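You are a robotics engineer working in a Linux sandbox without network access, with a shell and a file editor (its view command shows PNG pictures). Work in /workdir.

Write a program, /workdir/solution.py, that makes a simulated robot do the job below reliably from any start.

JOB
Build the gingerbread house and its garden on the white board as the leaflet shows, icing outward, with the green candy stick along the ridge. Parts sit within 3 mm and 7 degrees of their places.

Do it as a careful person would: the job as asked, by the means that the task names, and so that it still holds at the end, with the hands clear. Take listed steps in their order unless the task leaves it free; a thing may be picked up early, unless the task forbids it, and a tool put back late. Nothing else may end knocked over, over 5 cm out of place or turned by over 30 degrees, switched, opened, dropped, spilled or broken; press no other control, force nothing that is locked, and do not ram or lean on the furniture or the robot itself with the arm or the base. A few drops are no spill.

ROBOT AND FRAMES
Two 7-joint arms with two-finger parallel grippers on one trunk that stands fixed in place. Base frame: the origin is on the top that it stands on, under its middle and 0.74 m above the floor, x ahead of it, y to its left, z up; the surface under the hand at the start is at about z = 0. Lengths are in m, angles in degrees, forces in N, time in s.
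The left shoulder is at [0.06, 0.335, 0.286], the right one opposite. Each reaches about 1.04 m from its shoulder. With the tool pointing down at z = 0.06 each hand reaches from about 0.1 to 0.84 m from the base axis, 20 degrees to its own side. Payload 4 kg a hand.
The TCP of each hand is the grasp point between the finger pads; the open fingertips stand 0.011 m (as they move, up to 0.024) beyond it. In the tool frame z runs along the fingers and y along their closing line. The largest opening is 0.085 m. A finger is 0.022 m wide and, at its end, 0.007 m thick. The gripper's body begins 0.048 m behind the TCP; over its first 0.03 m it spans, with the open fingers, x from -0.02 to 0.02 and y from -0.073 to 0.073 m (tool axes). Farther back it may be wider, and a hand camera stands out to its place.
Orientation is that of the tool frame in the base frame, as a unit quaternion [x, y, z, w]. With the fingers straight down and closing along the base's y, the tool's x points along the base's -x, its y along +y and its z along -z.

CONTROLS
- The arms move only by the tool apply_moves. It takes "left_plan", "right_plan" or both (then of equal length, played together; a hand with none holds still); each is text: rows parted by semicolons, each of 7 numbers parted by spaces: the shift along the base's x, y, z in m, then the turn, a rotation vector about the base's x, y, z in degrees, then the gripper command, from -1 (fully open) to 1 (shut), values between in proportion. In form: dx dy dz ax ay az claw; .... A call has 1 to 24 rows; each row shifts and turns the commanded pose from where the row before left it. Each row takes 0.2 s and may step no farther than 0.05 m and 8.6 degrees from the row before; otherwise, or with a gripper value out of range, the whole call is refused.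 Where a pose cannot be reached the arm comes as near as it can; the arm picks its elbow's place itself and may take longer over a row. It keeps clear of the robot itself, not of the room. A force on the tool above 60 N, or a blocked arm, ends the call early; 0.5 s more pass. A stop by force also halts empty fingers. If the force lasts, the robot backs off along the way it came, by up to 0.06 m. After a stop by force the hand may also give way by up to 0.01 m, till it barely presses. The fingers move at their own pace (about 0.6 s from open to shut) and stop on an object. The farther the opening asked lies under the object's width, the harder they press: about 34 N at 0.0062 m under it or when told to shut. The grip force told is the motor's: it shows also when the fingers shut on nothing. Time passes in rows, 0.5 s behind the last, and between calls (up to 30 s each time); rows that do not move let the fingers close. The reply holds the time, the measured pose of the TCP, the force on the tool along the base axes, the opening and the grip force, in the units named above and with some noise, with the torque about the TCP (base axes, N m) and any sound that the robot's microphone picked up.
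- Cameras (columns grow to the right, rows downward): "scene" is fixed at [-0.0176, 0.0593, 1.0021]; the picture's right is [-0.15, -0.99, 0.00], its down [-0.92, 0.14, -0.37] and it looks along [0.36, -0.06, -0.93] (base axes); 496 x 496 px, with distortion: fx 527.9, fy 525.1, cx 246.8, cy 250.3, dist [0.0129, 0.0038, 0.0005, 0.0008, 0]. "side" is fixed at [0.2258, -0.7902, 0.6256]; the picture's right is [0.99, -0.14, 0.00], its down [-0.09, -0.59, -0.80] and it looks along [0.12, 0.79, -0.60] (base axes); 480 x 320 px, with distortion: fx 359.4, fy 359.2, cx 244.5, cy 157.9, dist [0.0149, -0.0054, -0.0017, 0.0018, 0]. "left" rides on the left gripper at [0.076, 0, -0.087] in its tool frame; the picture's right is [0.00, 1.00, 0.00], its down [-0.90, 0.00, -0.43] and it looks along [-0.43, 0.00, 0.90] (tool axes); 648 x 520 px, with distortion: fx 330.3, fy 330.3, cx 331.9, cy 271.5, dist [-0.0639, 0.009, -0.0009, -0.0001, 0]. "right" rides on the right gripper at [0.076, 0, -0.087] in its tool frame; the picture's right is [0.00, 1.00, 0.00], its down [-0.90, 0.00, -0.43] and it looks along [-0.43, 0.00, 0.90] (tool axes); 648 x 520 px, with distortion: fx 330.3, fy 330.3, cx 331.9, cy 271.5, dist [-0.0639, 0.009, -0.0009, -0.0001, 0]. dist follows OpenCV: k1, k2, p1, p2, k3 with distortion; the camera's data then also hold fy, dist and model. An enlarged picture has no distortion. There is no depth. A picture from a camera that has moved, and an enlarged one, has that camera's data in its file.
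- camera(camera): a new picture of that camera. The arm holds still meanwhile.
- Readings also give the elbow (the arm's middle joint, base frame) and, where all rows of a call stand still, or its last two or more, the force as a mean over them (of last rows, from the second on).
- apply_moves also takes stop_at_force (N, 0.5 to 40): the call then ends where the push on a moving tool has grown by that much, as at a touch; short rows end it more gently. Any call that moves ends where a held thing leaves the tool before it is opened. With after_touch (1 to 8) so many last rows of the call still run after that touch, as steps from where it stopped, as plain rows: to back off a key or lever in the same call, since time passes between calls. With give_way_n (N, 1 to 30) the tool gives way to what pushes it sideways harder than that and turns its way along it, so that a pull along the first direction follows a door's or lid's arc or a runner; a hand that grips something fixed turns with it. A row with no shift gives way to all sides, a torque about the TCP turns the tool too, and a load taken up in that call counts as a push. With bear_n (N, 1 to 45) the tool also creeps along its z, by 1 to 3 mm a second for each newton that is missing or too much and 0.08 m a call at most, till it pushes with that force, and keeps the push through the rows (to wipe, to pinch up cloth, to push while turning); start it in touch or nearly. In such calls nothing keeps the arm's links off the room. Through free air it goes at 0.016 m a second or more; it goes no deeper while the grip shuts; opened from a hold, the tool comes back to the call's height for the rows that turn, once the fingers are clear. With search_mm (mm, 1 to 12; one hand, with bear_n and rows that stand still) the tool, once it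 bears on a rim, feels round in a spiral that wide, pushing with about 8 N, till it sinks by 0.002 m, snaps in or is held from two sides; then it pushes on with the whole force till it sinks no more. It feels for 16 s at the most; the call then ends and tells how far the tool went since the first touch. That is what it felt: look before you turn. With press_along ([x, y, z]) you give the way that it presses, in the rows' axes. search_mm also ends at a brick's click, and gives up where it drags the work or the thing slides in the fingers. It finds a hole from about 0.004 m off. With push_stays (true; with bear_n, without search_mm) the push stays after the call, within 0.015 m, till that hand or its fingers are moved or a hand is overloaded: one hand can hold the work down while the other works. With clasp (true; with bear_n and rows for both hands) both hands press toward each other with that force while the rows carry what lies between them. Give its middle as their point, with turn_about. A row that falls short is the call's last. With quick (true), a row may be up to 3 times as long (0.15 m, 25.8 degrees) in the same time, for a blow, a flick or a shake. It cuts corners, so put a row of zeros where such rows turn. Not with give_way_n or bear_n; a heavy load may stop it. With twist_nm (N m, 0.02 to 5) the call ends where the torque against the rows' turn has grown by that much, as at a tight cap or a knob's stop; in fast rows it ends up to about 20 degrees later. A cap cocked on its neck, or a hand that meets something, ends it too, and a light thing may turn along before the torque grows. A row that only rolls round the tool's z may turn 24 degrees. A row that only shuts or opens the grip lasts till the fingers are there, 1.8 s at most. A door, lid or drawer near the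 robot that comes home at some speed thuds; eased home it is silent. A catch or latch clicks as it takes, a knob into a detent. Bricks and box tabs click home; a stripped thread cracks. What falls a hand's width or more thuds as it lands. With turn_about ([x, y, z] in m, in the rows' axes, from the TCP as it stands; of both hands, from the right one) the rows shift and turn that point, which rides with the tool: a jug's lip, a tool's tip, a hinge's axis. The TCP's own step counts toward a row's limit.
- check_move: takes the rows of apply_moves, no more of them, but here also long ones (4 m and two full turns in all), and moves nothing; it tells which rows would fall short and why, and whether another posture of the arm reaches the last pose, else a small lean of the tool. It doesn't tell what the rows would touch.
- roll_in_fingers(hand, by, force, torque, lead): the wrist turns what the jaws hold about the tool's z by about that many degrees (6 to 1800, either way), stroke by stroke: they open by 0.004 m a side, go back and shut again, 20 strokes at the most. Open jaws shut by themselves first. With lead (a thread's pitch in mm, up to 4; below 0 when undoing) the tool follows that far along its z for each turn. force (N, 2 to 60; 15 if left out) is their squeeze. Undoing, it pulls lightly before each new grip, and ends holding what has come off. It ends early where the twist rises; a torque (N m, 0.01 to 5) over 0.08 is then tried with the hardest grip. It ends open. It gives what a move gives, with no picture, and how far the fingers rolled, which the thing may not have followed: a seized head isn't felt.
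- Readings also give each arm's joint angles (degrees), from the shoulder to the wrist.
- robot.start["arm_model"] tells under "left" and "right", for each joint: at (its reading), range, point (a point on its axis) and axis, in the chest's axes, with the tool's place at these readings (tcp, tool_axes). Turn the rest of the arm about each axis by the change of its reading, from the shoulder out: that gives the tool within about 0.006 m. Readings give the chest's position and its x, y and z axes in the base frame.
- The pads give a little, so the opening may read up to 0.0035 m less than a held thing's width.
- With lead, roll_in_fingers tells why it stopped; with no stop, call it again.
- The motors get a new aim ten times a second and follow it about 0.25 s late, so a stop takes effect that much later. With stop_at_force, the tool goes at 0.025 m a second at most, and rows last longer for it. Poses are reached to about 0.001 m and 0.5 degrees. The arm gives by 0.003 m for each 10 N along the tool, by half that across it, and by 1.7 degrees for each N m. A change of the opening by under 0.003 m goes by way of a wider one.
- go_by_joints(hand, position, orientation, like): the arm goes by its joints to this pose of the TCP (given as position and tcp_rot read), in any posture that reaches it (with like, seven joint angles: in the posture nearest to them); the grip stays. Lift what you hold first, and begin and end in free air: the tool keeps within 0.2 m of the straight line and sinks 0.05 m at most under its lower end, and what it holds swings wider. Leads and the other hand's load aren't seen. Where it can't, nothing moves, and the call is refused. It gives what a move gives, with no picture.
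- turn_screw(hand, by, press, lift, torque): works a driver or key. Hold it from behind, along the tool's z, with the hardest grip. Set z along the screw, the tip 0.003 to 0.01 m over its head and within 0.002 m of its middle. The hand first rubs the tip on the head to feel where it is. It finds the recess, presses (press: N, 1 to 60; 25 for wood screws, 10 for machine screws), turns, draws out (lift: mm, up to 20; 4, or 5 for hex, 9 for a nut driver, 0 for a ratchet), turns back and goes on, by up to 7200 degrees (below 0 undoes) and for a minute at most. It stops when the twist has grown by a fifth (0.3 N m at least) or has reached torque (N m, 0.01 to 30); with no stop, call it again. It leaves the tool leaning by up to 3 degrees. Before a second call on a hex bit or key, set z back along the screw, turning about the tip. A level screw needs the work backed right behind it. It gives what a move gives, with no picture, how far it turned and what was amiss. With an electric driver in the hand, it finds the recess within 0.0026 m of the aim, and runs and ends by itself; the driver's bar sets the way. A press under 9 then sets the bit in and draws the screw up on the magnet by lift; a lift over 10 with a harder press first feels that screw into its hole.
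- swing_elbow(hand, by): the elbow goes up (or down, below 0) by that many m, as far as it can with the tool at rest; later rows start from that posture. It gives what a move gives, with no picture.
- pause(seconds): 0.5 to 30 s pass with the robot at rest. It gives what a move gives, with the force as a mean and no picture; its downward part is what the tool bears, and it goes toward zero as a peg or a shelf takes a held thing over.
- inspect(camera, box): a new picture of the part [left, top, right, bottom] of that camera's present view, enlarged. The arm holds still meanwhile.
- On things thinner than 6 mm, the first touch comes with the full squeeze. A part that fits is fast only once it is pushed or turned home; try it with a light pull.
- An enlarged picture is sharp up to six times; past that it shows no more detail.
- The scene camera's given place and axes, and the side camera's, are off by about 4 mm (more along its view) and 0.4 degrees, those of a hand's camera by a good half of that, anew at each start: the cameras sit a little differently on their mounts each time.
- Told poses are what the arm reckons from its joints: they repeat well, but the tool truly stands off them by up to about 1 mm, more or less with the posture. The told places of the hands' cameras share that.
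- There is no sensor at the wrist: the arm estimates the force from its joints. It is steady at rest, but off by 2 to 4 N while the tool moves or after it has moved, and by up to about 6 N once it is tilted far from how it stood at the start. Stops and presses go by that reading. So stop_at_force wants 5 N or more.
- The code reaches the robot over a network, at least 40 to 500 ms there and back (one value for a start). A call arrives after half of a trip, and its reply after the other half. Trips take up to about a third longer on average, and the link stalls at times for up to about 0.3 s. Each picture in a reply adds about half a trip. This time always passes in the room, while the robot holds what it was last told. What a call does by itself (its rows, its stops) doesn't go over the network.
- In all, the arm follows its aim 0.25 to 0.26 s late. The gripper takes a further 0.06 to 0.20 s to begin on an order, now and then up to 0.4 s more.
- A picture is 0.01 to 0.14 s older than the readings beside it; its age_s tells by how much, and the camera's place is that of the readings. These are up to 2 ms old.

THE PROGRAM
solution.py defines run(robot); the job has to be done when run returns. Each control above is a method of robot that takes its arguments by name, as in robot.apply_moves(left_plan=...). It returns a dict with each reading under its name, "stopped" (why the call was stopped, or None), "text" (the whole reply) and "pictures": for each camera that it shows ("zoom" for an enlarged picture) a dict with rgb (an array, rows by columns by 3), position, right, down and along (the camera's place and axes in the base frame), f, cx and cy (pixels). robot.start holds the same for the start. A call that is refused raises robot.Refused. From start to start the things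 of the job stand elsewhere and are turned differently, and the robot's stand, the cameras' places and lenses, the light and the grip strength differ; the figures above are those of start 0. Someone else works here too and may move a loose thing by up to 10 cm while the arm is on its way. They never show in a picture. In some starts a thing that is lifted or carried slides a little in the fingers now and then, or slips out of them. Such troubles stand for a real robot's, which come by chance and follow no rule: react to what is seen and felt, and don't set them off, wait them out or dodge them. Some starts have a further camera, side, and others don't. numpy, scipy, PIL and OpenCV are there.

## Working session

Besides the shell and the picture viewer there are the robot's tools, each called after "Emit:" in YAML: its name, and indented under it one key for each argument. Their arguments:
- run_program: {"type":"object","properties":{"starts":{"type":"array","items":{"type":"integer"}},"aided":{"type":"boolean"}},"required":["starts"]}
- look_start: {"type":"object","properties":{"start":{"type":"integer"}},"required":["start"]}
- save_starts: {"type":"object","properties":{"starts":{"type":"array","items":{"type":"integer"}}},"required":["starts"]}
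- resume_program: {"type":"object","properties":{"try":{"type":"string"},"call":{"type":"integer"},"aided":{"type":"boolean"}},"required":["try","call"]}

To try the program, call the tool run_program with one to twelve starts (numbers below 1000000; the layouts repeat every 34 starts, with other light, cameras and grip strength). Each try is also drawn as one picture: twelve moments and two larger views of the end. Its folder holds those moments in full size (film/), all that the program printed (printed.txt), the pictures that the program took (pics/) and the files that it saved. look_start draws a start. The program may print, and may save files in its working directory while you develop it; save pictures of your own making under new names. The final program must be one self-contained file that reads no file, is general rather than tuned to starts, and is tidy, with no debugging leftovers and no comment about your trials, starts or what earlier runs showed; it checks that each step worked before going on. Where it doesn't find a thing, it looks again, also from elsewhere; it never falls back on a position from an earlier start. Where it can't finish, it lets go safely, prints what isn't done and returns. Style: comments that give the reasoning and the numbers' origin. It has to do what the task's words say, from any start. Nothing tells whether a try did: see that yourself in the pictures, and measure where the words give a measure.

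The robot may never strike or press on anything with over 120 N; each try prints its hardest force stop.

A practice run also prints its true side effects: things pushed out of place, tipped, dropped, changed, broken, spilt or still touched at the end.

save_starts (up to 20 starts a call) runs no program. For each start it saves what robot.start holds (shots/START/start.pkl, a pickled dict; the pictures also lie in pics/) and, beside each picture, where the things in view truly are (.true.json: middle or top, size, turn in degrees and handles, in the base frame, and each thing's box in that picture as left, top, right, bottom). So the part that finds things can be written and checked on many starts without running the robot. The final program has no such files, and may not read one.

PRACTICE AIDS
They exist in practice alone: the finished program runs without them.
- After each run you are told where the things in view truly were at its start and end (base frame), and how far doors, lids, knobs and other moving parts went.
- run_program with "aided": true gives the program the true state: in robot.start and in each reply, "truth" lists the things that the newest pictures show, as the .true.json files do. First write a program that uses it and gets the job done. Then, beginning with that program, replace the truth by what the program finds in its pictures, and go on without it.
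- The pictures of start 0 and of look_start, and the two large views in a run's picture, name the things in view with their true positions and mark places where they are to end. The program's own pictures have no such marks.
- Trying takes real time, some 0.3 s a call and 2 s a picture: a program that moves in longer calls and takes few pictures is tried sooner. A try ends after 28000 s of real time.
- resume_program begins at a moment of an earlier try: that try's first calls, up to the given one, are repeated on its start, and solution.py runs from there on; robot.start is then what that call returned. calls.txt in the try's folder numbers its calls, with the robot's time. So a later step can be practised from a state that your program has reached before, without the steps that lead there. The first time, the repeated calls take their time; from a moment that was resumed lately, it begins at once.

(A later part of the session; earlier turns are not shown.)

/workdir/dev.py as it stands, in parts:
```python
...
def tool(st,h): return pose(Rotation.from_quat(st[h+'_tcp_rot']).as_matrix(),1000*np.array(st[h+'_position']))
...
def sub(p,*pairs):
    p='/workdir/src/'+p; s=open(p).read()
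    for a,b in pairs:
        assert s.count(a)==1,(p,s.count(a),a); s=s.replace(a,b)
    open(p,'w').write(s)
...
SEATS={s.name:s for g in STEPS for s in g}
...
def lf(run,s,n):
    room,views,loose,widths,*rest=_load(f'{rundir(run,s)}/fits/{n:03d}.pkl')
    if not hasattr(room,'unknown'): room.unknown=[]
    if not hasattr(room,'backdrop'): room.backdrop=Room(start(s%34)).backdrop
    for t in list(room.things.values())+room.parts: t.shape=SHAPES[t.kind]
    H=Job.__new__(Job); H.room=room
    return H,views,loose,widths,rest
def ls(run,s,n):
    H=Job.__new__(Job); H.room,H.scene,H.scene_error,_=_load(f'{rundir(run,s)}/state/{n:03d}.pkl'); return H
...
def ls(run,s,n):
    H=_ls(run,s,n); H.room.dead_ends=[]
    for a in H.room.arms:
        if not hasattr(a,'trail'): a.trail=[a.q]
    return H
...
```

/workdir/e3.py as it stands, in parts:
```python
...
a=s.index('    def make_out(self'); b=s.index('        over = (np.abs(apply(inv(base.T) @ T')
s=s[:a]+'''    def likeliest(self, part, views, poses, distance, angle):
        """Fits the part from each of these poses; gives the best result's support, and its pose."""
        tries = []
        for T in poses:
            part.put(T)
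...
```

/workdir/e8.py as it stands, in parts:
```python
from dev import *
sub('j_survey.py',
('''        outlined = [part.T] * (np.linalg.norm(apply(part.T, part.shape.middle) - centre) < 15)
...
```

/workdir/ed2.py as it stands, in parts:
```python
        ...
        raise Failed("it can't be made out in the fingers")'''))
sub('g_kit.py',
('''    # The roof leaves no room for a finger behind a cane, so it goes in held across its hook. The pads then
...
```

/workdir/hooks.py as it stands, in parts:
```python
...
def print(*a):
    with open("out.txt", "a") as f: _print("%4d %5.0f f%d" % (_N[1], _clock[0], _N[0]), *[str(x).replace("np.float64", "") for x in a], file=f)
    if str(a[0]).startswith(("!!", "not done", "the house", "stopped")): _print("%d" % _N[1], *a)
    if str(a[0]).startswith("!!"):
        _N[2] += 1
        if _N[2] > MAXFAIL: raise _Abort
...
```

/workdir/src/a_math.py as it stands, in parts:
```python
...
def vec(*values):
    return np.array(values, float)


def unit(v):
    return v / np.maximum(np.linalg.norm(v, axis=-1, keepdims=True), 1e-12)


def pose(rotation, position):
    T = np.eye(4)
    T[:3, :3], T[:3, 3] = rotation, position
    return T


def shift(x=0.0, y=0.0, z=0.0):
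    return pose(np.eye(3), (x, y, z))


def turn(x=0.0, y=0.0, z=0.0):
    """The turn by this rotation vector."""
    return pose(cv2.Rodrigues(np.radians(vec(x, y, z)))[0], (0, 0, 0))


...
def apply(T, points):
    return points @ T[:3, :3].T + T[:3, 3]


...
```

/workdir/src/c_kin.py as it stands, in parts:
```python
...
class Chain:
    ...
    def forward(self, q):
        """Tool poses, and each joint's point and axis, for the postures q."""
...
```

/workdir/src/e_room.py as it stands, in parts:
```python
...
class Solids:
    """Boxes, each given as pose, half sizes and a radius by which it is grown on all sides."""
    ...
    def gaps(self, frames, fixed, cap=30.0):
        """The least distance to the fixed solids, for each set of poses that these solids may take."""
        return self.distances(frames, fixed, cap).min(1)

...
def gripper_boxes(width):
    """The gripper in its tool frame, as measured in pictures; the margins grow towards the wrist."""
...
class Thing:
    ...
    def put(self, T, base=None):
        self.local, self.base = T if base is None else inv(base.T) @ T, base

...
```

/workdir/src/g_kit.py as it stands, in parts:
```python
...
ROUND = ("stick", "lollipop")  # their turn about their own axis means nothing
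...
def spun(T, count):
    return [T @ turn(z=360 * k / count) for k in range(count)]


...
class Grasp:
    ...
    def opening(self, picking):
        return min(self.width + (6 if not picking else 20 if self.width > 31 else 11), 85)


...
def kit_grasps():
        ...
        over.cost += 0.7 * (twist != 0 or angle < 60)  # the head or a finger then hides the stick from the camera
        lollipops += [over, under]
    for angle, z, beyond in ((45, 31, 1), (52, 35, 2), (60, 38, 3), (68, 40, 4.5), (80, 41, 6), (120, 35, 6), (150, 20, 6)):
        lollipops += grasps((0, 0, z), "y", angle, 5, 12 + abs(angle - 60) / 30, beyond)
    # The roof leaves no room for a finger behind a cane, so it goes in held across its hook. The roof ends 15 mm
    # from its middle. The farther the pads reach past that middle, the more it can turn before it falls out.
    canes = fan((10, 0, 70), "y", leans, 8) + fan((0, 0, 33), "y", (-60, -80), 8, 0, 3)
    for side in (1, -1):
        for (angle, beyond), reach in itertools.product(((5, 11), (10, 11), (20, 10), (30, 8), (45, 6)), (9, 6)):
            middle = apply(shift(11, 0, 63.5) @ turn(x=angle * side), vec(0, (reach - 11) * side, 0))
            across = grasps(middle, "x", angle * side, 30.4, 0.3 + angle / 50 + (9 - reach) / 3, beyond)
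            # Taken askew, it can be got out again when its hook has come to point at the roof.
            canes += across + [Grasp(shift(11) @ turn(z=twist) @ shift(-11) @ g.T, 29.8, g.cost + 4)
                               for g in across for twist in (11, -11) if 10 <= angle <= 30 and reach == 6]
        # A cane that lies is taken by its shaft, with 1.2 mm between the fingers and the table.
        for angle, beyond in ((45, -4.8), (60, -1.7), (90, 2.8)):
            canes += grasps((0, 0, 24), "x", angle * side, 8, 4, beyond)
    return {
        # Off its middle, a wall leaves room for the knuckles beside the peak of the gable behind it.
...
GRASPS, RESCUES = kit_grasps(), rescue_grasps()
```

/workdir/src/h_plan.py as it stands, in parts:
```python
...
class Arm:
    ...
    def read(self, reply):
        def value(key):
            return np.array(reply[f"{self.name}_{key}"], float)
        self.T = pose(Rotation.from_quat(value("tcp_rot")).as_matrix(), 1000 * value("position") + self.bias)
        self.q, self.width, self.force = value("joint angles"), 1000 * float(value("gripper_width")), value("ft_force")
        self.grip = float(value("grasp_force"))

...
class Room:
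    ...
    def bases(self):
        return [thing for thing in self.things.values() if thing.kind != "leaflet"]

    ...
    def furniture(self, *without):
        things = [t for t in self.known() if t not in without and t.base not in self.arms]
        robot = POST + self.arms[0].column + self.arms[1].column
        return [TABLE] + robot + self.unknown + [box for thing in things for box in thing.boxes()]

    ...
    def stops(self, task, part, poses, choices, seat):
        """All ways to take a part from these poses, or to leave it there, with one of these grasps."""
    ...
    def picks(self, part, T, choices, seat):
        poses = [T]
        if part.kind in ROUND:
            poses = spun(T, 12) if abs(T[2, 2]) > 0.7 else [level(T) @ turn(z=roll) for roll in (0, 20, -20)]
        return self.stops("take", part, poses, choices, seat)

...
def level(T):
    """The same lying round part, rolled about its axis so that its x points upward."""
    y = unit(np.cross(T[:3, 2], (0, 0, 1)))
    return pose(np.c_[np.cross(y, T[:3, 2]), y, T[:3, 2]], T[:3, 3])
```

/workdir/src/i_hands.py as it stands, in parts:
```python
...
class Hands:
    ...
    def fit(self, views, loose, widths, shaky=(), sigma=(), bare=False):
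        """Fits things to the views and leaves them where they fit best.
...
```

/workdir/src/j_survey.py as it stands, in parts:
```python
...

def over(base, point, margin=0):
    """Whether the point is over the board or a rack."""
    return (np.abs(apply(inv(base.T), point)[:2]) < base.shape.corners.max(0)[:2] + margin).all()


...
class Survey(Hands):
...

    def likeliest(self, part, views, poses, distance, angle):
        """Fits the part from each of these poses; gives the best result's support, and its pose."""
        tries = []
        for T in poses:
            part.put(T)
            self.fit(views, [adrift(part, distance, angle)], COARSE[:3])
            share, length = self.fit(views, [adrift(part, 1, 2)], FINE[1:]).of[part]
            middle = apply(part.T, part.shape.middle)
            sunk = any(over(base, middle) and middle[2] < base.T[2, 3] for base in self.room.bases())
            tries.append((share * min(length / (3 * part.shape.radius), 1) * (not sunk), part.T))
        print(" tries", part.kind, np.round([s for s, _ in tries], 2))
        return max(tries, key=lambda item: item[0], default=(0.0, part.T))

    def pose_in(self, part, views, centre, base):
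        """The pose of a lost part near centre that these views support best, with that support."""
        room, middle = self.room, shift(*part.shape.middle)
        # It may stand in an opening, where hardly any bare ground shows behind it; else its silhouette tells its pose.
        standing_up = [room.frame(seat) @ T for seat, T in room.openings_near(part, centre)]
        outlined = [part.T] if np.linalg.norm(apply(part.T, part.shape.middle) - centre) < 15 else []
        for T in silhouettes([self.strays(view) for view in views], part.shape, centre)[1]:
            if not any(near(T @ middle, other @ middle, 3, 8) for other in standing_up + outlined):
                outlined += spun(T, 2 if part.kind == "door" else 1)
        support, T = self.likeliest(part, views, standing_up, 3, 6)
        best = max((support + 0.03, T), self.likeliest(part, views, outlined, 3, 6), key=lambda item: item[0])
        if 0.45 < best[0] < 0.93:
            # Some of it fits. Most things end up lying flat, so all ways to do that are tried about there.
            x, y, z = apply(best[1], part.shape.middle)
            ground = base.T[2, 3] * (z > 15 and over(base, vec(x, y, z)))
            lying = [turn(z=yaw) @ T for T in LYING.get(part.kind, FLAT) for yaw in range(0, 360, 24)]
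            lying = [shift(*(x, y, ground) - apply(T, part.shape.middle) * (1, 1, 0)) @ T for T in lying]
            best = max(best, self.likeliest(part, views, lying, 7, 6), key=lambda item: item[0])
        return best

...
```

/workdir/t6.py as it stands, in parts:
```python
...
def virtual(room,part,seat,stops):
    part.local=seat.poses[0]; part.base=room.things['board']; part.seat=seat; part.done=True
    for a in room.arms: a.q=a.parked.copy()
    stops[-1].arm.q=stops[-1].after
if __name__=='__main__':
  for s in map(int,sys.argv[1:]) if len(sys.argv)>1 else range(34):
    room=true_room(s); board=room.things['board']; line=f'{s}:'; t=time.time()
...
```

```bash
cd /workdir && export OMP_NUM_THREADS=1; python - <<'E'
from dev import sub
sub('g_kit.py',("itertools.product(((5, 11), (10, 11), (20, 10), (30, 8), (45, 6)), (9, 6))","itertools.product(((8, 8), (15, 9), (22, 9), (30, 8), (45, 6)), (8.5, 6))"),
("(9 - reach) / 3, beyond)","(8.5 - reach) / 5, beyond)"))
s=open('t6.py').read().replace("    stops[-1].arm.q=stops[-1].after\n","    stops[-1].arm.q=stops[-1].after\n    for a in room.arms: a.T=a.chain.forward(a.q)[0][0]\n"); open('t6.py','w').write(s)
E
(python t61.py $(seq 0 33) > o1.txt 2>&1 &)
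cat > blocked.py <<'E'
from dev import *
def cases():
    out=[]
    for s,call,name in ((343,400,'left cane'),(346,152,'door'),(355,379,'candy stick')):
        H=ls(39,s,call); seat=SEATS[name]; p=[p for p in H.room.parts if p.kind==seat.kind and p.astray][0]; out.append((s,H,p,seat))
    import re
    for s,name in ((346,'lollipop'),(358,'lollipop'),(362,'door gable')):
        seat=SEATS[name]; lines=open(f'runs/039_start{s}/out.txt').read().splitlines()
        n=int([l for l in lines if 'made out '+seat.kind in l][-1].split()[2][1:])
        best=(0,)
        for k in range(n-(0 if s!=362 else 60),n-(12 if s!=362 else 64),-2):
            H,views,loose,w,rest=lf(39,s,k); p=loose[0][0]; sup=H.fit(views,loose,w).of[p][0]
            best=max(best,(sup,H,p),key=lambda x:x[0])
        _,H,p=best; H.room.dead_ends=[]; p.lost=False; out.append((s,H,p,seat))
    return out
if __name__=='__main__':
  for s,H,p,seat in cases():
    room=H.room; B=room.things['board']
    print(s,p.kind,'mid',apply(p.T,p.shape.middle).round(),'on board',apply(inv(B.T)@p.T,p.shape.middle).round(),'axes z',p.T[2,:3].round(2))
    ch=GRASPS[p.kind]+RESCUES.get(p.kind,[])
    poses=[p.T] if p.kind not in ROUND else spun(p.T,12) if abs(p.T[2,2])>.7 else [level(p.T)@turn(z=r) for r in (0,20,-20)]
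    fixed=Solids(room.furniture(p)); gs=[]
    for g in ch:
        for T in poses:
            S=Solids(gripper_boxes(g.opening(True))); tools=np.array([T@g.T@shift(z=-d) for d in (0,6,15,30,60)])
            gs.append(S.gaps(tools[:,None]@S.T,fixed).min())
    print('  best gaps',np.sort(gs)[::-1][:5].round(1),'picks',len(room.picks(p,p.T,ch,None)))
E
python blocked.py; python - <<'E'
import cv2,numpy as np,glob,re
ims=[]
for s,k in ((343,'cane'),(346,'door'),(355,'stick'),(346,'lollipop'),(358,'lollipop'),(362,'door gable')):
    lines=open(f'/workdir/runs/039_start{s}/out.txt').read().splitlines()
    n=int([l for l in lines if 'made out '+k in l][-1].split()[2][1:])
    im=cv2.imread(f'/workdir/runs/039_start{s}/fits/{n:03d}.jpg'); ims.append(cv2.resize(im,(700,281)))
cv2.imwrite('/workdir/m.png',np.vstack([np.hstack(ims[k:k+2]) for k in (0,2,4)]))
E
```

```text
343 cane mid [247. 127.  24.] on board [-92. -48.   4.] axes z [0. 1. 0.]
  best gaps [-14.3 -14.3 -15.  -15.7 -15.7] picks 0
346 door mid [ 77. -40.  14.] on board [228.  93.  -5.] axes z [-1.    0.04  0.02]
  best gaps [-31.  -31.  -34.5 -34.5 -37. ] picks 0
355 stick mid [334.  -9.  21.] on board [39. 28.  0.] axes z [0.99 0.   0.1 ]
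  best gaps [-4.2 -5.3 -5.3 -5.9 -5.9] picks 0
346 lollipop mid [190. 332.   9.] on board [  73. -265.  -10.] axes z [ 0.93 -0.33  0.16]
  best gaps [-1.2 -1.2 -1.3 -1.3 -1.3] picks 0
358 lollipop mid [ 224. -152.   40.] on board [-32. -34.  19.] axes z [ 0.98 -0.05  0.18]
  best gaps [ -9.7 -12.4 -12.4 -12.5 -12.5] picks 0
362 door gable mid [80. 35. 33.] on board [ 209. -140.   13.] axes z [-0.2  -0.83 -0.52]
  best gaps [-18.2 -18.2 -18.7 -18.7 -21. ] picks 0
```

View /workdir/m.png

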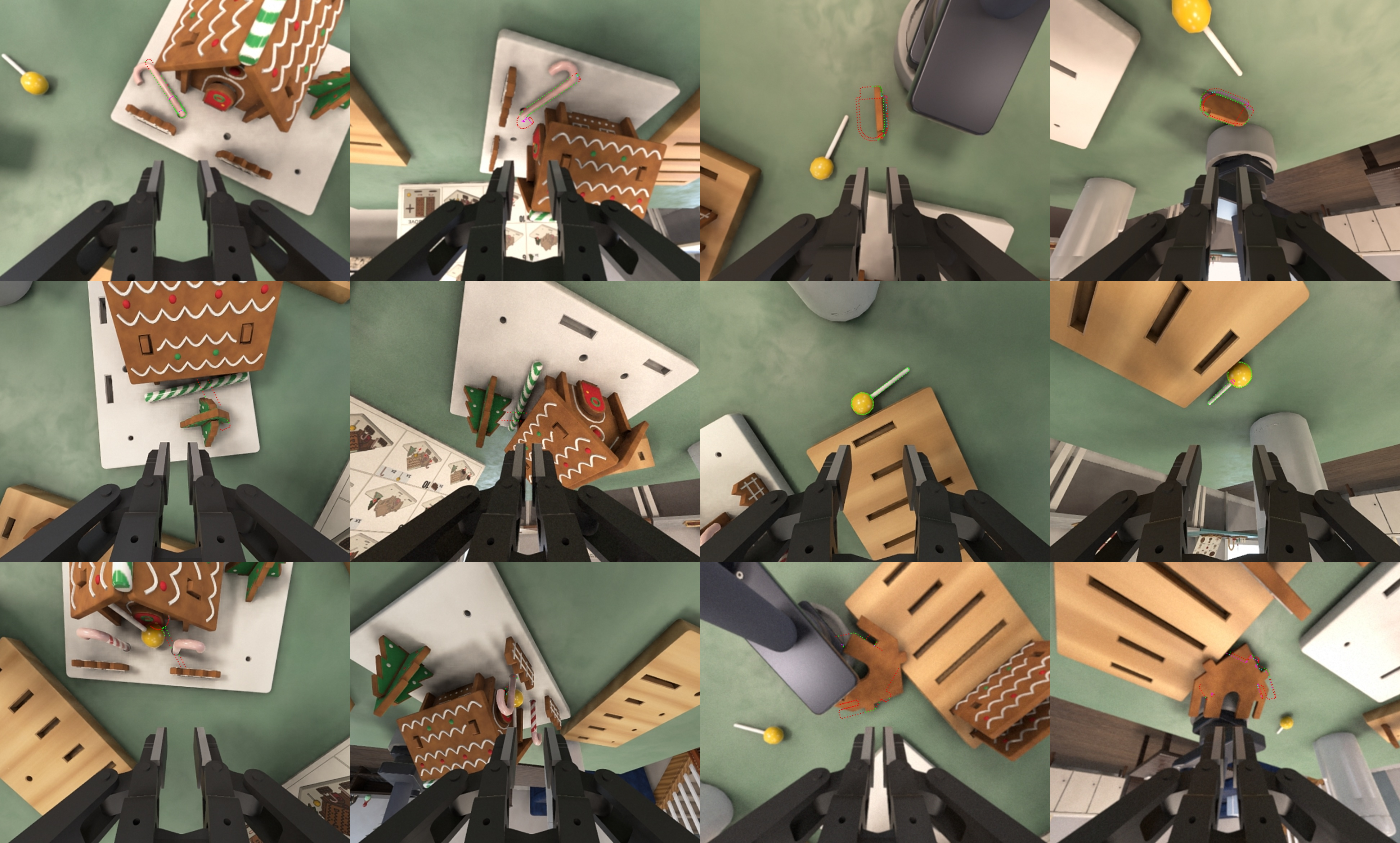

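```bash
cd /workdir && for r in $(seq 20 38); do n=$(ls -d runs/0${r}_start* 2>/dev/null| wc -l); echo -n "run $r ($n): "; grep -H "slipped out" runs/0${r}_start*/out.txt 2>/dev/null | sed 's#runs/0.._start##;s#/out.txt:##;s/: it slipped.*//' | awk '{$3="";$4="";$5="";printf "%s; ",$0}'; echo; done; echo slides; grep -H "has slid" runs/03[5-9]_start*/out.txt | sed 's#runs/0##;s#/out.txt:##;s/: it has.*//' | awk '{$3="";$4="";$5="";printf "%s; ",$0}'; cat o1.txt
```

```text
run 20 (1): 
run 21 (4): 
run 22 (1): 
run 23 (8): 104 89    left wall; 
run 24 (0): 
run 25 (0): 
run 26 (0): 
run 27 (12): 
run 28 (4): 
run 29 (8): 101 133    door; 104 260    left roof; 105 139    door; 107 161    door; 
run 30 (10): 112 410    right cane; 113 296    candy stick; 114 205    door; 
run 31 (4): 
run 32 (12): 104 233    door; 113 435    left cane; 122 200    door; 
run 33 (5): 
run 34 (3): 
run 35 (2): 
run 36 (3): 
run 37 (12): 107 413    left cane; 130 717    lollipop; 
run 38 (12): 315 341    left cane; 
slides
37_start104 456    lollipop; 37_start113 486    left cane; 37_start122 308    right roof; 37_start130 507    lollipop; 37_start132 68    left wall; 38_start107 104    door gable; 38_start113 423    lollipop; 38_start122 292    right roof; 38_start310 383    left cane; 38_start313 143    door; 38_start315 118    door gable; 38_start315 125    door gable; 38_start315 339    left cane; 38_start319 229    left roof; 38_start325 225    right roof; 38_start330 139    door; 39_start330 157    door; 39_start330 276    right roof; 39_start346 257    candy stick; 39_start350 233    right roof; 39_start362 64    right wall; 0: [right can 2.2 lLx8 g4] 11s
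1: [door 5.0 lLy45,lRx30 g3] 10s
2: [right can 2.3 lLx8 g4] 11s
```

```bash
cd /workdir && export OMP_NUM_THREADS=1; awk '$1>=319 && $1<=379' runs/039_start355/out.txt | grep -v "over \|refit" | cut -c1-260; awk '$1>=420 && $1<=435' runs/039_start358/out.txt | grep -v "over \|refit" | cut -c1-260; cat t75.py; cat t76.py
```

```text
 319   568 f162 !! candy stick: it slipped out of the fingers
 324   575 f162  strays [(2.5, array([297.,  37.,  30.]))]
 331   590 f164  tries stick []
 331   590 f188  tries stick [0.   0.   0.   0.   0.   0.16 0.12 0.05 0.   0.   0.   0.  ]
 331   590 f188  made out stick 0.16 [372.  54.  54.] [-0.89  0.03 -0.45]
 337   607 f188  strays [((2.5), array([ 275., -371.,   15.])), ((3.0), array([ 234., -378.,   15.])), ((1.5), array([ 636., -242.,   15.])), ((2.3), array([626., 625.,  15.]))]
 345   624 f190  tries stick []
 345   624 f212  tries stick [0.51 0.5  0.51 0.5  0.51 0.5  0.51 0.52 0.51 0.52 0.47]
 345   624 f242  tries stick [0.51 0.53 0.11 0.07 0.08 0.1  0.23 0.51 0.54 0.26 0.05 0.07 0.11 0.12 0.5 ]
 345   624 f242  made out stick 0.54 [ 555. -248.    7.] [ 1.    0.01 -0.03]
 354   657 f244  tries stick []
 354   657 f268  tries stick [0.54 0.55 0.45 0.53 0.54 0.56 0.53 0.55 0.54 0.54 0.56 0.56]
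 354   657 f298  tries stick [0.45 0.43 0.17 0.19 0.25 0.13 0.19 0.5  0.56 0.26 0.15 0.25 0.15 0.15 0.48]
 354   657 f298  made out stick 0.56 [672. 608.  -2.] [-0.37 -0.93 -0.  ]
 365   699 f300  tries stick []
 365   699 f324  tries stick [0.13 0.17 0.11 0.09 0.2  0.   0.08 0.   0.04 0.11 0.11 0.  ]
 365   699 f324  made out stick 0.2 [ 343. -330.   68.] [-0.73 -0.38 -0.57]
 369   714 f324  strays [((1.3), array([318., -24.,  15.])), ((3.2), array([ 26., -40.,  15.])), ((2.4), array([ 636., -248.,   15.])), ((2.2), array([ 506., -407.,   15.]))]
 379   741 f326  tries stick []
 379   741 f348  tries stick [0.   0.77 0.   0.   0.   0.   0.8  0.76 0.   0.   0.  ]
 379   741 f378  tries stick [0.24 0.74 0.78 0.42 0.33 0.31 0.22 0.28 0.7  0.   0.   0.25 0.42 0.45 0.19]
 379   741 f378  made out stick 0.8 [381.  36.  14.] [0.71 0.69 0.1 ]
 379   741 f378 !! candy stick: no arm can take it to its place
 379   741 f378 plan left fence 1.7 [('leave', 'right', 'left fence')] 6.6 [ 0.5   0.   -0.87] [-9.  0. 18.]
 420   749 f244 FORCED DROP lollipop [ 242. -206.  237.]
 423   752 f244 !! lollipop: it slipped out of the fingers
 428   761 f244  strays [(2.5, array([ 296., -157.,   30.]))]
 435   781 f246  tries lollipop []
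 435   781 f270  tries lollipop [0.49 0.62 0.9  0.49 0.71 0.65 0.62 0.65 0.73 0.69 0.68 0.79]
 435   781 f300  tries lollipop [0.28 0.45 0.34 0.35 0.32 0.31 0.27 0.16 0.29 0.45 0.32 0.23 0.29 0.24 0.32]
 435   781 f300  made out lollipop 0.9 [ 259. -151.   97.] [-0.14  0.25 -0.96]
 435   781 f300 !! lollipop: no arm can take it to its place
from drops import *
from t6 import desc
D=pickle.load(open('d1.pkl','rb'))+pickle.load(open('d2.pkl','rb'))
for want in sys.argv[1:]:
    line=want+':'; ok=n=0; t=time.time()
    for s,name,T in D:
        if name!=want: continue
        room,p,seat=state(s,name); b=min((t for t in room.things.values() if t.kind!='leaflet'),key=lambda t:np.linalg.norm(t.T[:3,3]-apply(T,p.shape.middle))); p.put(settled(p,T,(0,b.T[2,3]))); p.seat=None; p.astray=True; m=apply(p.T,p.shape.middle); n+=1
        tilt=np.degrees(np.arcsin(abs(p.T[2,2]))) if p.kind in LYING else np.degrees(np.arccos(min(abs(p.T[2,1]),1)))
        try:
            c,part,stops=room.choose([p],seat); ok+=1; line+=f' {s}:{c:.0f}'+'/'*(len(stops)>2)+'h'*any(x.task=='offer' for x in stops)
        except Failed: line+=f' [{s} z{m[2]:.0f} t{tilt:.0f} {len(room.picks(p,p.T,GRASPS[p.kind],None))}]'
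    print(line,f'=> {ok}/{n} {time.time()-t:.0f}s',flush=True)
from drops import *
D=pickle.load(open('d1.pkl','rb'))+pickle.load(open('d2.pkl','rb'))
want=sys.argv[1]
for s,name,T in D:
    if name!=want or s not in map(int,sys.argv[2:]): continue
    room,p,seat=state(s,name); b=min((t for t in room.things.values() if t.kind!='leaflet'),key=lambda t:np.linalg.norm(t.T[:3,3]-apply(T,p.shape.middle))); p.put(settled(p,T,(0,b.T[2,3]))); p.seat=None
    m=apply(inv(b.T)@p.T,p.shape.middle); out=[]
    poses=[p.T] if p.kind not in ROUND else [level(p.T)@turn(z=r) for r in (0,20,-20)]
    obst={'table':[TABLE],'post':POST}
    for k,t in enumerate(room.known()):
        if t is not p: obst[t.kind+str(k)]=t.boxes()
    for g in GRASPS[p.kind]:
        for P in poses:
            S=Solids(gripper_boxes(g.opening(True))); S2=Solids(gripper_boxes(g.width))
            gs={k:min(S.gaps(P@g.T@S.T,Solids(v))[0],S2.gaps(P@g.T@S2.T,Solids(v))[0]) for k,v in obst.items()}
            k=min(gs,key=gs.get); out.append((round(gs[k],1),k,g.width,(P@g.T)[2,2].round(2)))
    print(s,b.kind,m.round(),(inv(b.T)@p.T)[:3,2].round(1),sorted(out,reverse=True)[:4])
```

```bash
cd /workdir && export OMP_NUM_THREADS=1; cat t94.py; python - <<'E'
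from dev import sub
sub('j_survey.py',
('''    def likeliest(self, part, views, poses, distance, angle):
        """Fits the part from each of these poses; gives the best result's support, and its pose."""
''','''    def likeliest(self, part, views, poses, distance, angle, depth=2):
        """Fits the part from each of these poses; gives the best result's support, and its pose.

        It can't reach more than depth into the table, the board or a rack.
        """
'''),
('''            middle = apply(part.T, part.shape.middle)
            sunk = any(over(base, middle) and middle[2] < base.T[2, 3] for base in self.room.bases())
            tries.append((share * min(length / (3 * part.shape.radius), 1) * (not sunk), part.T))
''','''            points = apply(part.T, part.shape.corners)
            ground = np.max([base.T[2, 3] * over(base, points, -4) for base in self.room.bases()], 0)
            sunk = max((ground - points[:, 2]).max() - depth, 0)
            tries.append((share * min(length / (3 * part.shape.radius), 1) - sunk / 30, part.T))
'''),
("self.likeliest(part, views, standing_up, 3, 6)","self.likeliest(part, views, standing_up, 3, 6, 20)"),
('''    """Whether the point is over the board or a rack."""
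    return (np.abs(apply(inv(base.T), point)[:2]) < base.shape.corners.max(0)[:2] + margin).all()''',
'''    """Whether points are over the board or a rack."""
    return (np.abs(apply(inv(base.T), points)[..., :2]) < base.shape.corners.max(0)[:2] + margin).all(-1)'''),
("def over(base, point, margin=0):","def over(base, points, margin=0):"))
E
cat > t99.py <<'E'
from dev import *
import re,builtins
P=print
for s in map(int,sys.argv[1:]):
    lines=open(f'runs/039_start{s}/out.txt').read().splitlines()
    for l in lines:
        if 'made out ' in l and '!!' not in l:
            n=int(l.split()[2][1:]); H,views,loose,w,rest=lf(39,s,n); p=loose[0][0]
            # centre: where the two views' axes of visit meet
            A=np.zeros((3,3)); b=np.zeros(3)
            for v in views:
                d=v.tool[:3,:3]@unit(vec(-.25,0,1)); M=np.eye(3)-np.outer(d,d); A+=M; b+=M@v.T[:3,3]
            c=np.linalg.solve(A,b)-(0,0,5)
            base=min(H.room.bases(),key=lambda t:np.linalg.norm(t.T[:3,3]-c)); p.put(shift(0,0,500))
            builtins.print=lambda *a,**k:None
            sup,T=H.pose_in(p,views,c,base); builtins.print=P
            print(s,l[l.index('made'):][:70],'=>',round(sup,2),T[:3,3].round(),T[2,:3].round(2),flush=True)
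E
python t99.py 355 343 346 358 362 341 350 352; cat o1.txt
```

```text
from dev import *
ims=[]
for r,s,n,c in ((38,315,201,(321,159,15)),(38,315,163,(219,-130,15)),(37,107,190,None),(37,130,286,None)):
    H,views,loose,widths,rest=lf(r,s,n); part=loose[0][0]; room=H.room
    if c is None:
        import re
        L=open(rundir(r,s)+'/out.txt').read().splitlines(); i=[k for k,l in enumerate(L) if f' f{n} ' in l and 'made out' in l][0]
        l=[x for x in L[:i] if 'strays' in x][-1]; print(l)
        cs=[vec(*map(float,m.split(','))) for m in re.findall(r'array\(\[(.*?)\]',l)]
        tgt=views[0].on_level(views[0].project(views[0].T[:3,3]+200*apply(pose(views[0].tool[:3,:3],(0,0,0)),unit(vec(-.25,0,1)))),15)
        c=min(cs,key=lambda p:np.linalg.norm(p-tgt))
    c=vec(*c)
    base = min((t for t in room.things.values() if t.kind != "leaflet"), key=lambda t: np.linalg.norm(t.T[:3, 3] - c))
    t=time.time(); su,T=H.pose_in(part,views,c,base); print(r,s,c,round(su,2),apply(T,part.shape.middle).round(),T[2,:3].round(2),round(time.time()-t))
    part.put(T); f=H.fit(views,[adrift(part,1,2)],FINE[1:])
    for k,v in enumerate(views):
        im=overlay(f,k,1.5); p=(v.project(apply(T,part.shape.middle))*1.5).astype(int); im=cv2.copyMakeBorder(im,300,300,300,300,0); ims.append(im[p[1]+130:p[1]+470,p[0]+130:p[0]+470])
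cv2.imwrite('m.png',np.vstack([np.hstack(ims[:4]),np.hstack(ims[4:])]))
355 made out stick 0.16 [372.  54.  54.] [-0.89  0.03 -0.45] => 0.03 [  0.   0. 500.] [0. 0. 1.]
355 made out stick 0.54 [ 555. -248.    7.] [ 1.    0.01 -0.03] => 0.52 [ 682. -262.   21.] [ 0.81  0.57 -0.13]
355 made out stick 0.56 [672. 608.  -2.] [-0.37 -0.93 -0.  ] => 0.39 [692. 608.  -2.] [ 1.   -0.01 -0.  ]
355 made out stick 0.2 [ 343. -330.   68.] [-0.73 -0.38 -0.57] => 0.16 [ 259. -385.   16.] [-0.37 -0.8   0.48]
355 made out stick 0.8 [381.  36.  14.] [0.71 0.69 0.1 ] => 0.69 [383.  35.  20.] [0.72 0.69 0.05]
355 made out cane 0.97 [ 235. -278.   26.] [-0.01 -1.   -0.  ] => 0.97 [ 235. -278.   26.] [-0.01 -1.    0.  ]
355 made out cane 0.99 [ 236. -272.   25.] [-0.02 -1.    0.01] => 0.98 [ 236. -273.   26.] [ 0.01 -1.   -0.  ]
355 made out cane 0.98 [ 289. -229.   26.] [-0.03 -1.    0.01] => 0.98 [ 289. -229.   26.] [-0.03 -1.    0.01]
343 made out pointed tree 0.83 [439.  -1.   5.] [ 0.01 -1.    0.05] => 0.89 [437.   0.   6.] [ 0.05  1.   -0.06]
343 made out cane 0.93 [283. 105.  24.] [-0.    1.    0.01] => 0.93 [283. 105.  24.] [-0.01  1.    0.01]
346 made out door 0.91 [ 94. -33.  14.] [-1.    0.04  0.02] => 0.92 [ 94. -33.  14.] [-1.    0.05  0.02]
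346 made out lollipop 1.0 [179. 370.   3.] [-0.27 -0.95  0.16] => 1.0 [179. 370.   3.] [ 0.41 -0.9   0.16]
358 made out wall 0.91 [115.  55.  18.] [-0.15  0.01  0.99] => 0.89 [115.  47.  72.] [ 0.2   0.01 -0.98]
358 made out lollipop 0.9 [ 259. -151.   97.] [-0.14  0.25 -0.96] => 0.86 [ 248. -154.   99.] [ 0.07 -0.11 -0.99]
362 made out door gable 0.51 [188. 143.  92.] [-0.58 -0.02 -0.81] => 0.19 [180. 108.  31.] [-0.02  0.99 -0.12]
362 made out door gable 0.92 [39. 16. 60.] [ 0.2   0.83 -0.52] => 0.91 [39. 16. 60.] [ 0.2   0.83 -0.52]
341 made out fence 1.0 [ 383. -205.   33.] [-0.   -0.01 -1.  ] => 1.0 [ 383. -205.   33.] [ 0.01  0.01 -1.  ]
341 made out cane 0.94 [ 258. -176.    5.] [ 0. -1. -0.] => 0.94 [ 258. -176.    5.] [ 0. -1. -0.]
350 made out stick 0.97 [306. -22.   5.] [0.59 0.76 0.26] => 0.97 [ 233. -124.   38.] [ 0.24  0.93 -0.26]
350 made out fence 0.97 [450. 223.  19.] [-0.05 -0.89 -0.46] => 0.97 [450. 223.  19.] [-0.05 -0.89 -0.46]
352 made out tabbed tree 0.9 [406. -60.  28.] [-0.01  0.01  1.  ] => 0.86 [406. -60.  28.] [-0.01  0.02  1.  ]
0: [right can 2.2 lLx8 g4] 11s
1: [door 5.0 lLy45,lRx30 g3] 10s
2: [right can 2.3 lLx8 g4] 11s
3: 9s
4: [door 7.6 lLx15,lRx15 g1] 20s
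5: [door 5.2 lLy30,lLx30 g3] [left cane 1.4 lLx22 g5] [right can 2.9 lRx8 g4] 15s
6: [door 4.7 lRy30,lRx15 g1] [right can 3.2 lLy0,lRx15 g5] 17s
7: [door 4.0 lRy15,lLx30 g3] [right can 4.6 lLy45,lLx22 g5] 23s
8: [door 5.4 lLx0,lLx15 g1] [right can 2.1 lRx8 g4] [lollipop 6.5 lLy105h,lRy60h g6] 22s
9: [left cane 2.0 lRx22 g5] [right can 2.6 lLx8 g4] 55s
10: [right can 2.4 lLx8 g4] 16s
11: [door 6.7 lLy15,lLx15 g1] 16s
12: [door 5.0 lLy0,lLx15 g1] 14s
13: [door 7.3 lRy30,lRx15 g1] 24s
14: [door 4.8 lRy45,lLx30 g3] [right can 2.7 lRx8 g4] 22s
15: [door 5.4 lLy0,lLx15 g1] [right can 2.5 lRx8 g4] 12s
16: [right can 2.5 lRy0,lRx15 g5] 16s
17: [door 6.8 lLy15,lLx15 g1] [right can 2.7 lRx8 g4] 14s
```

```bash
cd /workdir && cat o1.txt | tail -60 && ls && wc -l src/*.py hooks.py && cat build.sh && cat hooks.py
```

```text
0: [right can 2.2 lLx8 g4] 11s
1: [door 5.0 lLy45,lRx30 g3] 10s
2: [right can 2.3 lLx8 g4] 11s
3: 9s
4: [door 7.6 lLx15,lRx15 g1] 20s
5: [door 5.2 lLy30,lLx30 g3] [left cane 1.4 lLx22 g5] [right can 2.9 lRx8 g4] 15s
6: [door 4.7 lRy30,lRx15 g1] [right can 3.2 lLy0,lRx15 g5] 17s
7: [door 4.0 lRy15,lLx30 g3] [right can 4.6 lLy45,lLx22 g5] 23s
8: [door 5.4 lLx0,lLx15 g1] [right can 2.1 lRx8 g4] [lollipop 6.5 lLy105h,lRy60h g6] 22s
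9: [left cane 2.0 lRx22 g5] [right can 2.6 lLx8 g4] 55s
10: [right can 2.4 lLx8 g4] 16s
11: [door 6.7 lLy15,lLx15 g1] 16s
12: [door 5.0 lLy0,lLx15 g1] 14s
13: [door 7.3 lRy30,lRx15 g1] 24s
14: [door 4.8 lRy45,lLx30 g3] [right can 2.7 lRx8 g4] 22s
15: [door 5.4 lLy0,lLx15 g1] [right can 2.5 lRx8 g4] 12s
16: [right can 2.5 lRy0,lRx15 g5] 16s
17: [door 6.8 lLy15,lLx15 g1] [right can 2.7 lRx8 g4] 14s
18: [door 9.1 lRx45,lRx30 g3] [left fenc 2.9 lLy0 g1] 24s
19: [door 5.4 lLy45,lLx30 g3] [right can 3.2 lRx8 g4] 18s
__pycache__
a.txt
b.txt
bak
blocked.py
build.sh
d1.pkl
d2.pkl
dev.py
drops.py
e1.py
e2.py
e3.py
e4.py
e5.py
e6.py
e7.py
e8.py
ed1.py
ed2.py
gw.py
hooks.py
leaflets.pkl
lg.py
m.png
m2.py
m3.py
m4.py
meas.py
mk.sh
mock.py
mont.py
o1.txt
o2.txt
ov.py
pics
raw.py
rb.py
runs
shots
solution.py
src
start0
strips.py
t1.py
t10.py
t11.py
t12.py
t13.py
t14.py
t15.py
t16.py
t17.py
t2.py
t20.py
t21.py
t22.py
t3.py
t30.py
t31.py
t4.py
t40.py
t41.py
t42.py
t43.py
t5.py
t50.py
t51.py
t52.py
t53.py
t54.py
t55.py
t56.py
t57.py
t58.py
t59.py
t6.py
t60.py
t61.py
t62.py
t63.py
t64.py
t65.py
t66.py
t67.py
t68.py
t69.py
t7.py
t70.py
t71.py
t72.py
t73.py
t74.py
t75.py
t76.py
t77.py
t78.py
t79.py
t8.py
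t80.py
t81.py
t82.py
t83.py
t84.py
t85.py
t86.py
t87.py
t88.py
t9.py
t90.py
t91.py
t92.py
t93.py
t94.py
t95.py
t96.py
t97.py
t98.py
t99.py
v
v1.png
wl.py
    92 src/a_math.py
   225 src/b_shapes.py
    82 src/c_kin.py
   246 src/d_vision.py
   121 src/e_room.py
   180 src/f_search.py
   188 src/g_kit.py
   475 src/h_plan.py
   229 src/i_hands.py
   353 src/j_survey.py
   465 src/k_job.py
   104 hooks.py
  2760 total
#!/bin/bash
cd /workdir
python - "$@" <<'P'
import glob,sys
s='\n\n'.join(open(f).read() for f in sorted(glob.glob('src/*.py')))
if 'final' not in sys.argv: s+=open('hooks.py').read()
open('solution.py','w').write(s); compile(s,'s','exec'); print(len(s.splitlines()),'lines')
P


# ---- development hooks
RESUME, LIMIT, MAXFAIL, AFTER = None, 1700, 14, None
import pickle as _pk, os as _os, time as _time, sys as _sys, types as _types
np.set_printoptions(precision=2, suppress=True, linewidth=200)
_os.makedirs("fits", exist_ok=True); _os.makedirs("state", exist_ok=True)
_fit, _call, _install, _print, _N, _clock = Hands.fit, Hands.call, Job.install, print, [0, 0, 0], [0.0]
class _Abort(BaseException): pass
def print(*a):
    with open("out.txt", "a") as f: _print("%4d %5.0f f%d" % (_N[1], _clock[0], _N[0]), *[str(x).replace("np.float64", "") for x in a], file=f)
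    if str(a[0]).startswith(("!!", "not done", "the house", "stopped")): _print("%d" % _N[1], *a)
    if str(a[0]).startswith("!!"):
        _N[2] += 1
        if _N[2] > MAXFAIL: raise _Abort
_m = _types.ModuleType("sol"); _sys.modules["sol"] = _m
for _c in (Room, Arm, Thing, Shape, View, Chain, Seat, Stop, Grasp):
    _c.__module__ = "sol"; setattr(_m, _c.__name__, _c)
_named = {**{("shape", k): v for k, v in SHAPES.items()}, **{("seat", s.name): s for g in STEPS for s in g}}
_ids = {id(v): k for k, v in _named.items()}
def _dump(obj, path):
    p = _pk.Pickler(open(path, "wb")); p.persistent_id = lambda o: _ids.get(id(o)); p.dump(obj)
def _load(path):
    p = _pk.Unpickler(open(path, "rb")); p.persistent_load = _named.get; return p.load()
View.__getstate__ = lambda v: {**v.__dict__, "rgb": v.rgb.astype(np.uint8)}
View.__setstate__ = lambda v, d: v.__dict__.update(d, rgb=d["rgb"].astype(np.float32))
def _overlay(fit, k, scale=1.5):
    e = fit.edges[k]; im = cv2.resize(e.view.rgb[:, :, ::-1].astype(np.uint8), None, fx=scale, fy=scale, interpolation=cv2.INTER_CUBIC)
    for p, ww, d in zip(e.pixels, fit.matches[k][1], e.distinct):
        c = ((0, 255, 0) if ww > 0.12 else (0, 0, 255)) if d else ((255, 255, 0) if ww > 0.12 else (255, 0, 255))
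        cv2.circle(im, tuple(np.round(((p + .5) * scale - .5) * 16).astype(int)), int(8 * scale), c, -1, cv2.LINE_AA, 4)
    return cv2.copyMakeBorder(im, 0, max(780 - im.shape[0], 0), 0, 0, 0)[:780]
def _fit2(self, views, loose, widths, *a, **k):
    keep = views[0].arm is not None or views[0].f > 700
    if keep:
        _N[0] += 1
        _dump((self.room, views, loose, widths, a, k), "fits/%03d.pkl" % _N[0])
    fit = _fit(self, views, loose, widths, *a, **k)
    if keep:
        cv2.imwrite("fits/%03d.jpg" % _N[0], np.hstack([_overlay(fit, j) for j in range(len(views))]))
    return fit
def _call2(self, control, **a):
    robot = self.robot
    class Spy:
        Refused = robot.Refused
        def __getattr__(_, name):
            def f(**k):
                _N[1] += 1
                r = getattr(robot, name)(**k); _clock[0] = r.get("clock", _clock[0])
                with open("log.txt", "a") as o: o.write("%d %s %s\n -> %s\n" % (_N[1], name, str(k)[:300], r.get("text")))
                if name == "go_by_joints" or "sound" in r.get("text", ""): print("   *", name, [l for l in r["text"].splitlines() if "sound" in l], r.get("stopped"))
                return r
            return f
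    if _clock[0] > LIMIT: raise _Abort
    self.robot = Spy()
    try: return _call(self, control, **a)
    finally: self.robot = robot
def _save(self):
    _dump((self.room, self.scene, self.scene_error, _N[:2]), "state/%03d.pkl" % _N[1])
def _install2(self, *a):
    _save(self); return _install(self, *a)
_look_over = Survey.look_over
def _look_over2(self):
    _save(self); return _look_over(self)
Hands.fit, Hands.call, Job.install, Survey.look_over = _fit2, _call2, _install2, _look_over2
_BOARDS = {0: (398, 39), 1: (216, -20), 2: (287, 49), 3: (350, 149), 4: (370, -134), 5: (363, -102), 6: (294, 78), 7: (438, -10), 8: (335, -43), 9: (357, 96), 10: (334, 137), 11: (306, -144), 12: (336, 4), 13: (388, -218), 14: (311, 4), 15: (289, 4), 16: (263, -116), 17: (338, -105), 18: (226, -107), 19: (371, -112), 20: (418, 33), 21: (348, -52), 22: (305, -74), 23: (296, 39), 24: (376, -239), 25: (211, -37), 26: (339, -44), 27: (330, 0), 28: (293, -102), 29: (336, -19), 30: (246, -1), 31: (219, 63), 32: (400, 140), 33: (290, -2)}
DROPS = {1: {"cane": 0.6, "fence": 0.5}, 3: {"cane": 1, "pointed tree": 0.5}, 6: {"lollipop": 0.6, "door": 0.5}, 10: {"stick": 0.5, "fence": 1},
         12: {"lollipop": 1, "tabbed tree": 0.6}, 15: {"cane": 0.3, "stick": 0.8}, 16: {"door": 0.7, "cane": 0.8}, 18: {"wall": 0.3, "lollipop": 0.3},
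         22: {"door gable": 0.6, "stick": 0.25}}
_play, _todo = Hands.play, []
def _play2(self, arm, poses, **o):
    if not _todo and "board" in self.room.things and not self.room.unknown:
        xy = self.room.things["board"].T[:2, 3]
        _todo.append(dict(DROPS.get(min(_BOARDS, key=lambda k: np.linalg.norm(xy - _BOARDS[k])), {})))
    part = arm.load
    if part and _todo and part.kind in _todo[0] and not o and len(poses) > 10 and _sys._getframe(2).f_code.co_name == "leave":
        k = int(_todo[0].pop(part.kind) * (len(poses) - 1))
        _play(self, arm, poses[:k + 1])
        claw, arm.load = arm.claw, None
        print("FORCED DROP", part.kind, part.T[:3, 3].round())
        self.fingers(arm, arm.width + 12)
        arm.claw = claw
        _play(self, arm, [arm.T, arm.T])
        arm.load = part
        return _play(self, arm, [arm.T] + poses[k:k + 4])
    return _play(self, arm, poses, **o)
Hands.play = _play2
_install3 = Job.install
Job.install = lambda self, seat, parts: _install3(self, seat, parts) or bool(DROPS) and seat.kind in ("fence", "door", "tabbed tree", "pointed tree", "stick", "cane")
_run = run
def run(robot):
    t0 = _time.time()
    if RESUME:
        def init(self, robot):
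            self.robot = robot; self.room, self.scene, self.scene_error, _N[:2] = _load(RESUME)
        Job.__init__, Job.survey = init, AFTER or (lambda self: None)
    try:
        _run(robot)
    except _Abort:
        _print("ABORT")
    except Exception:
        import traceback
        print(traceback.format_exc()); _print("CRASH", traceback.format_exc()[-300:])
    print("real", round(_time.time() - t0), "cpu", round(_time.process_time()))
```

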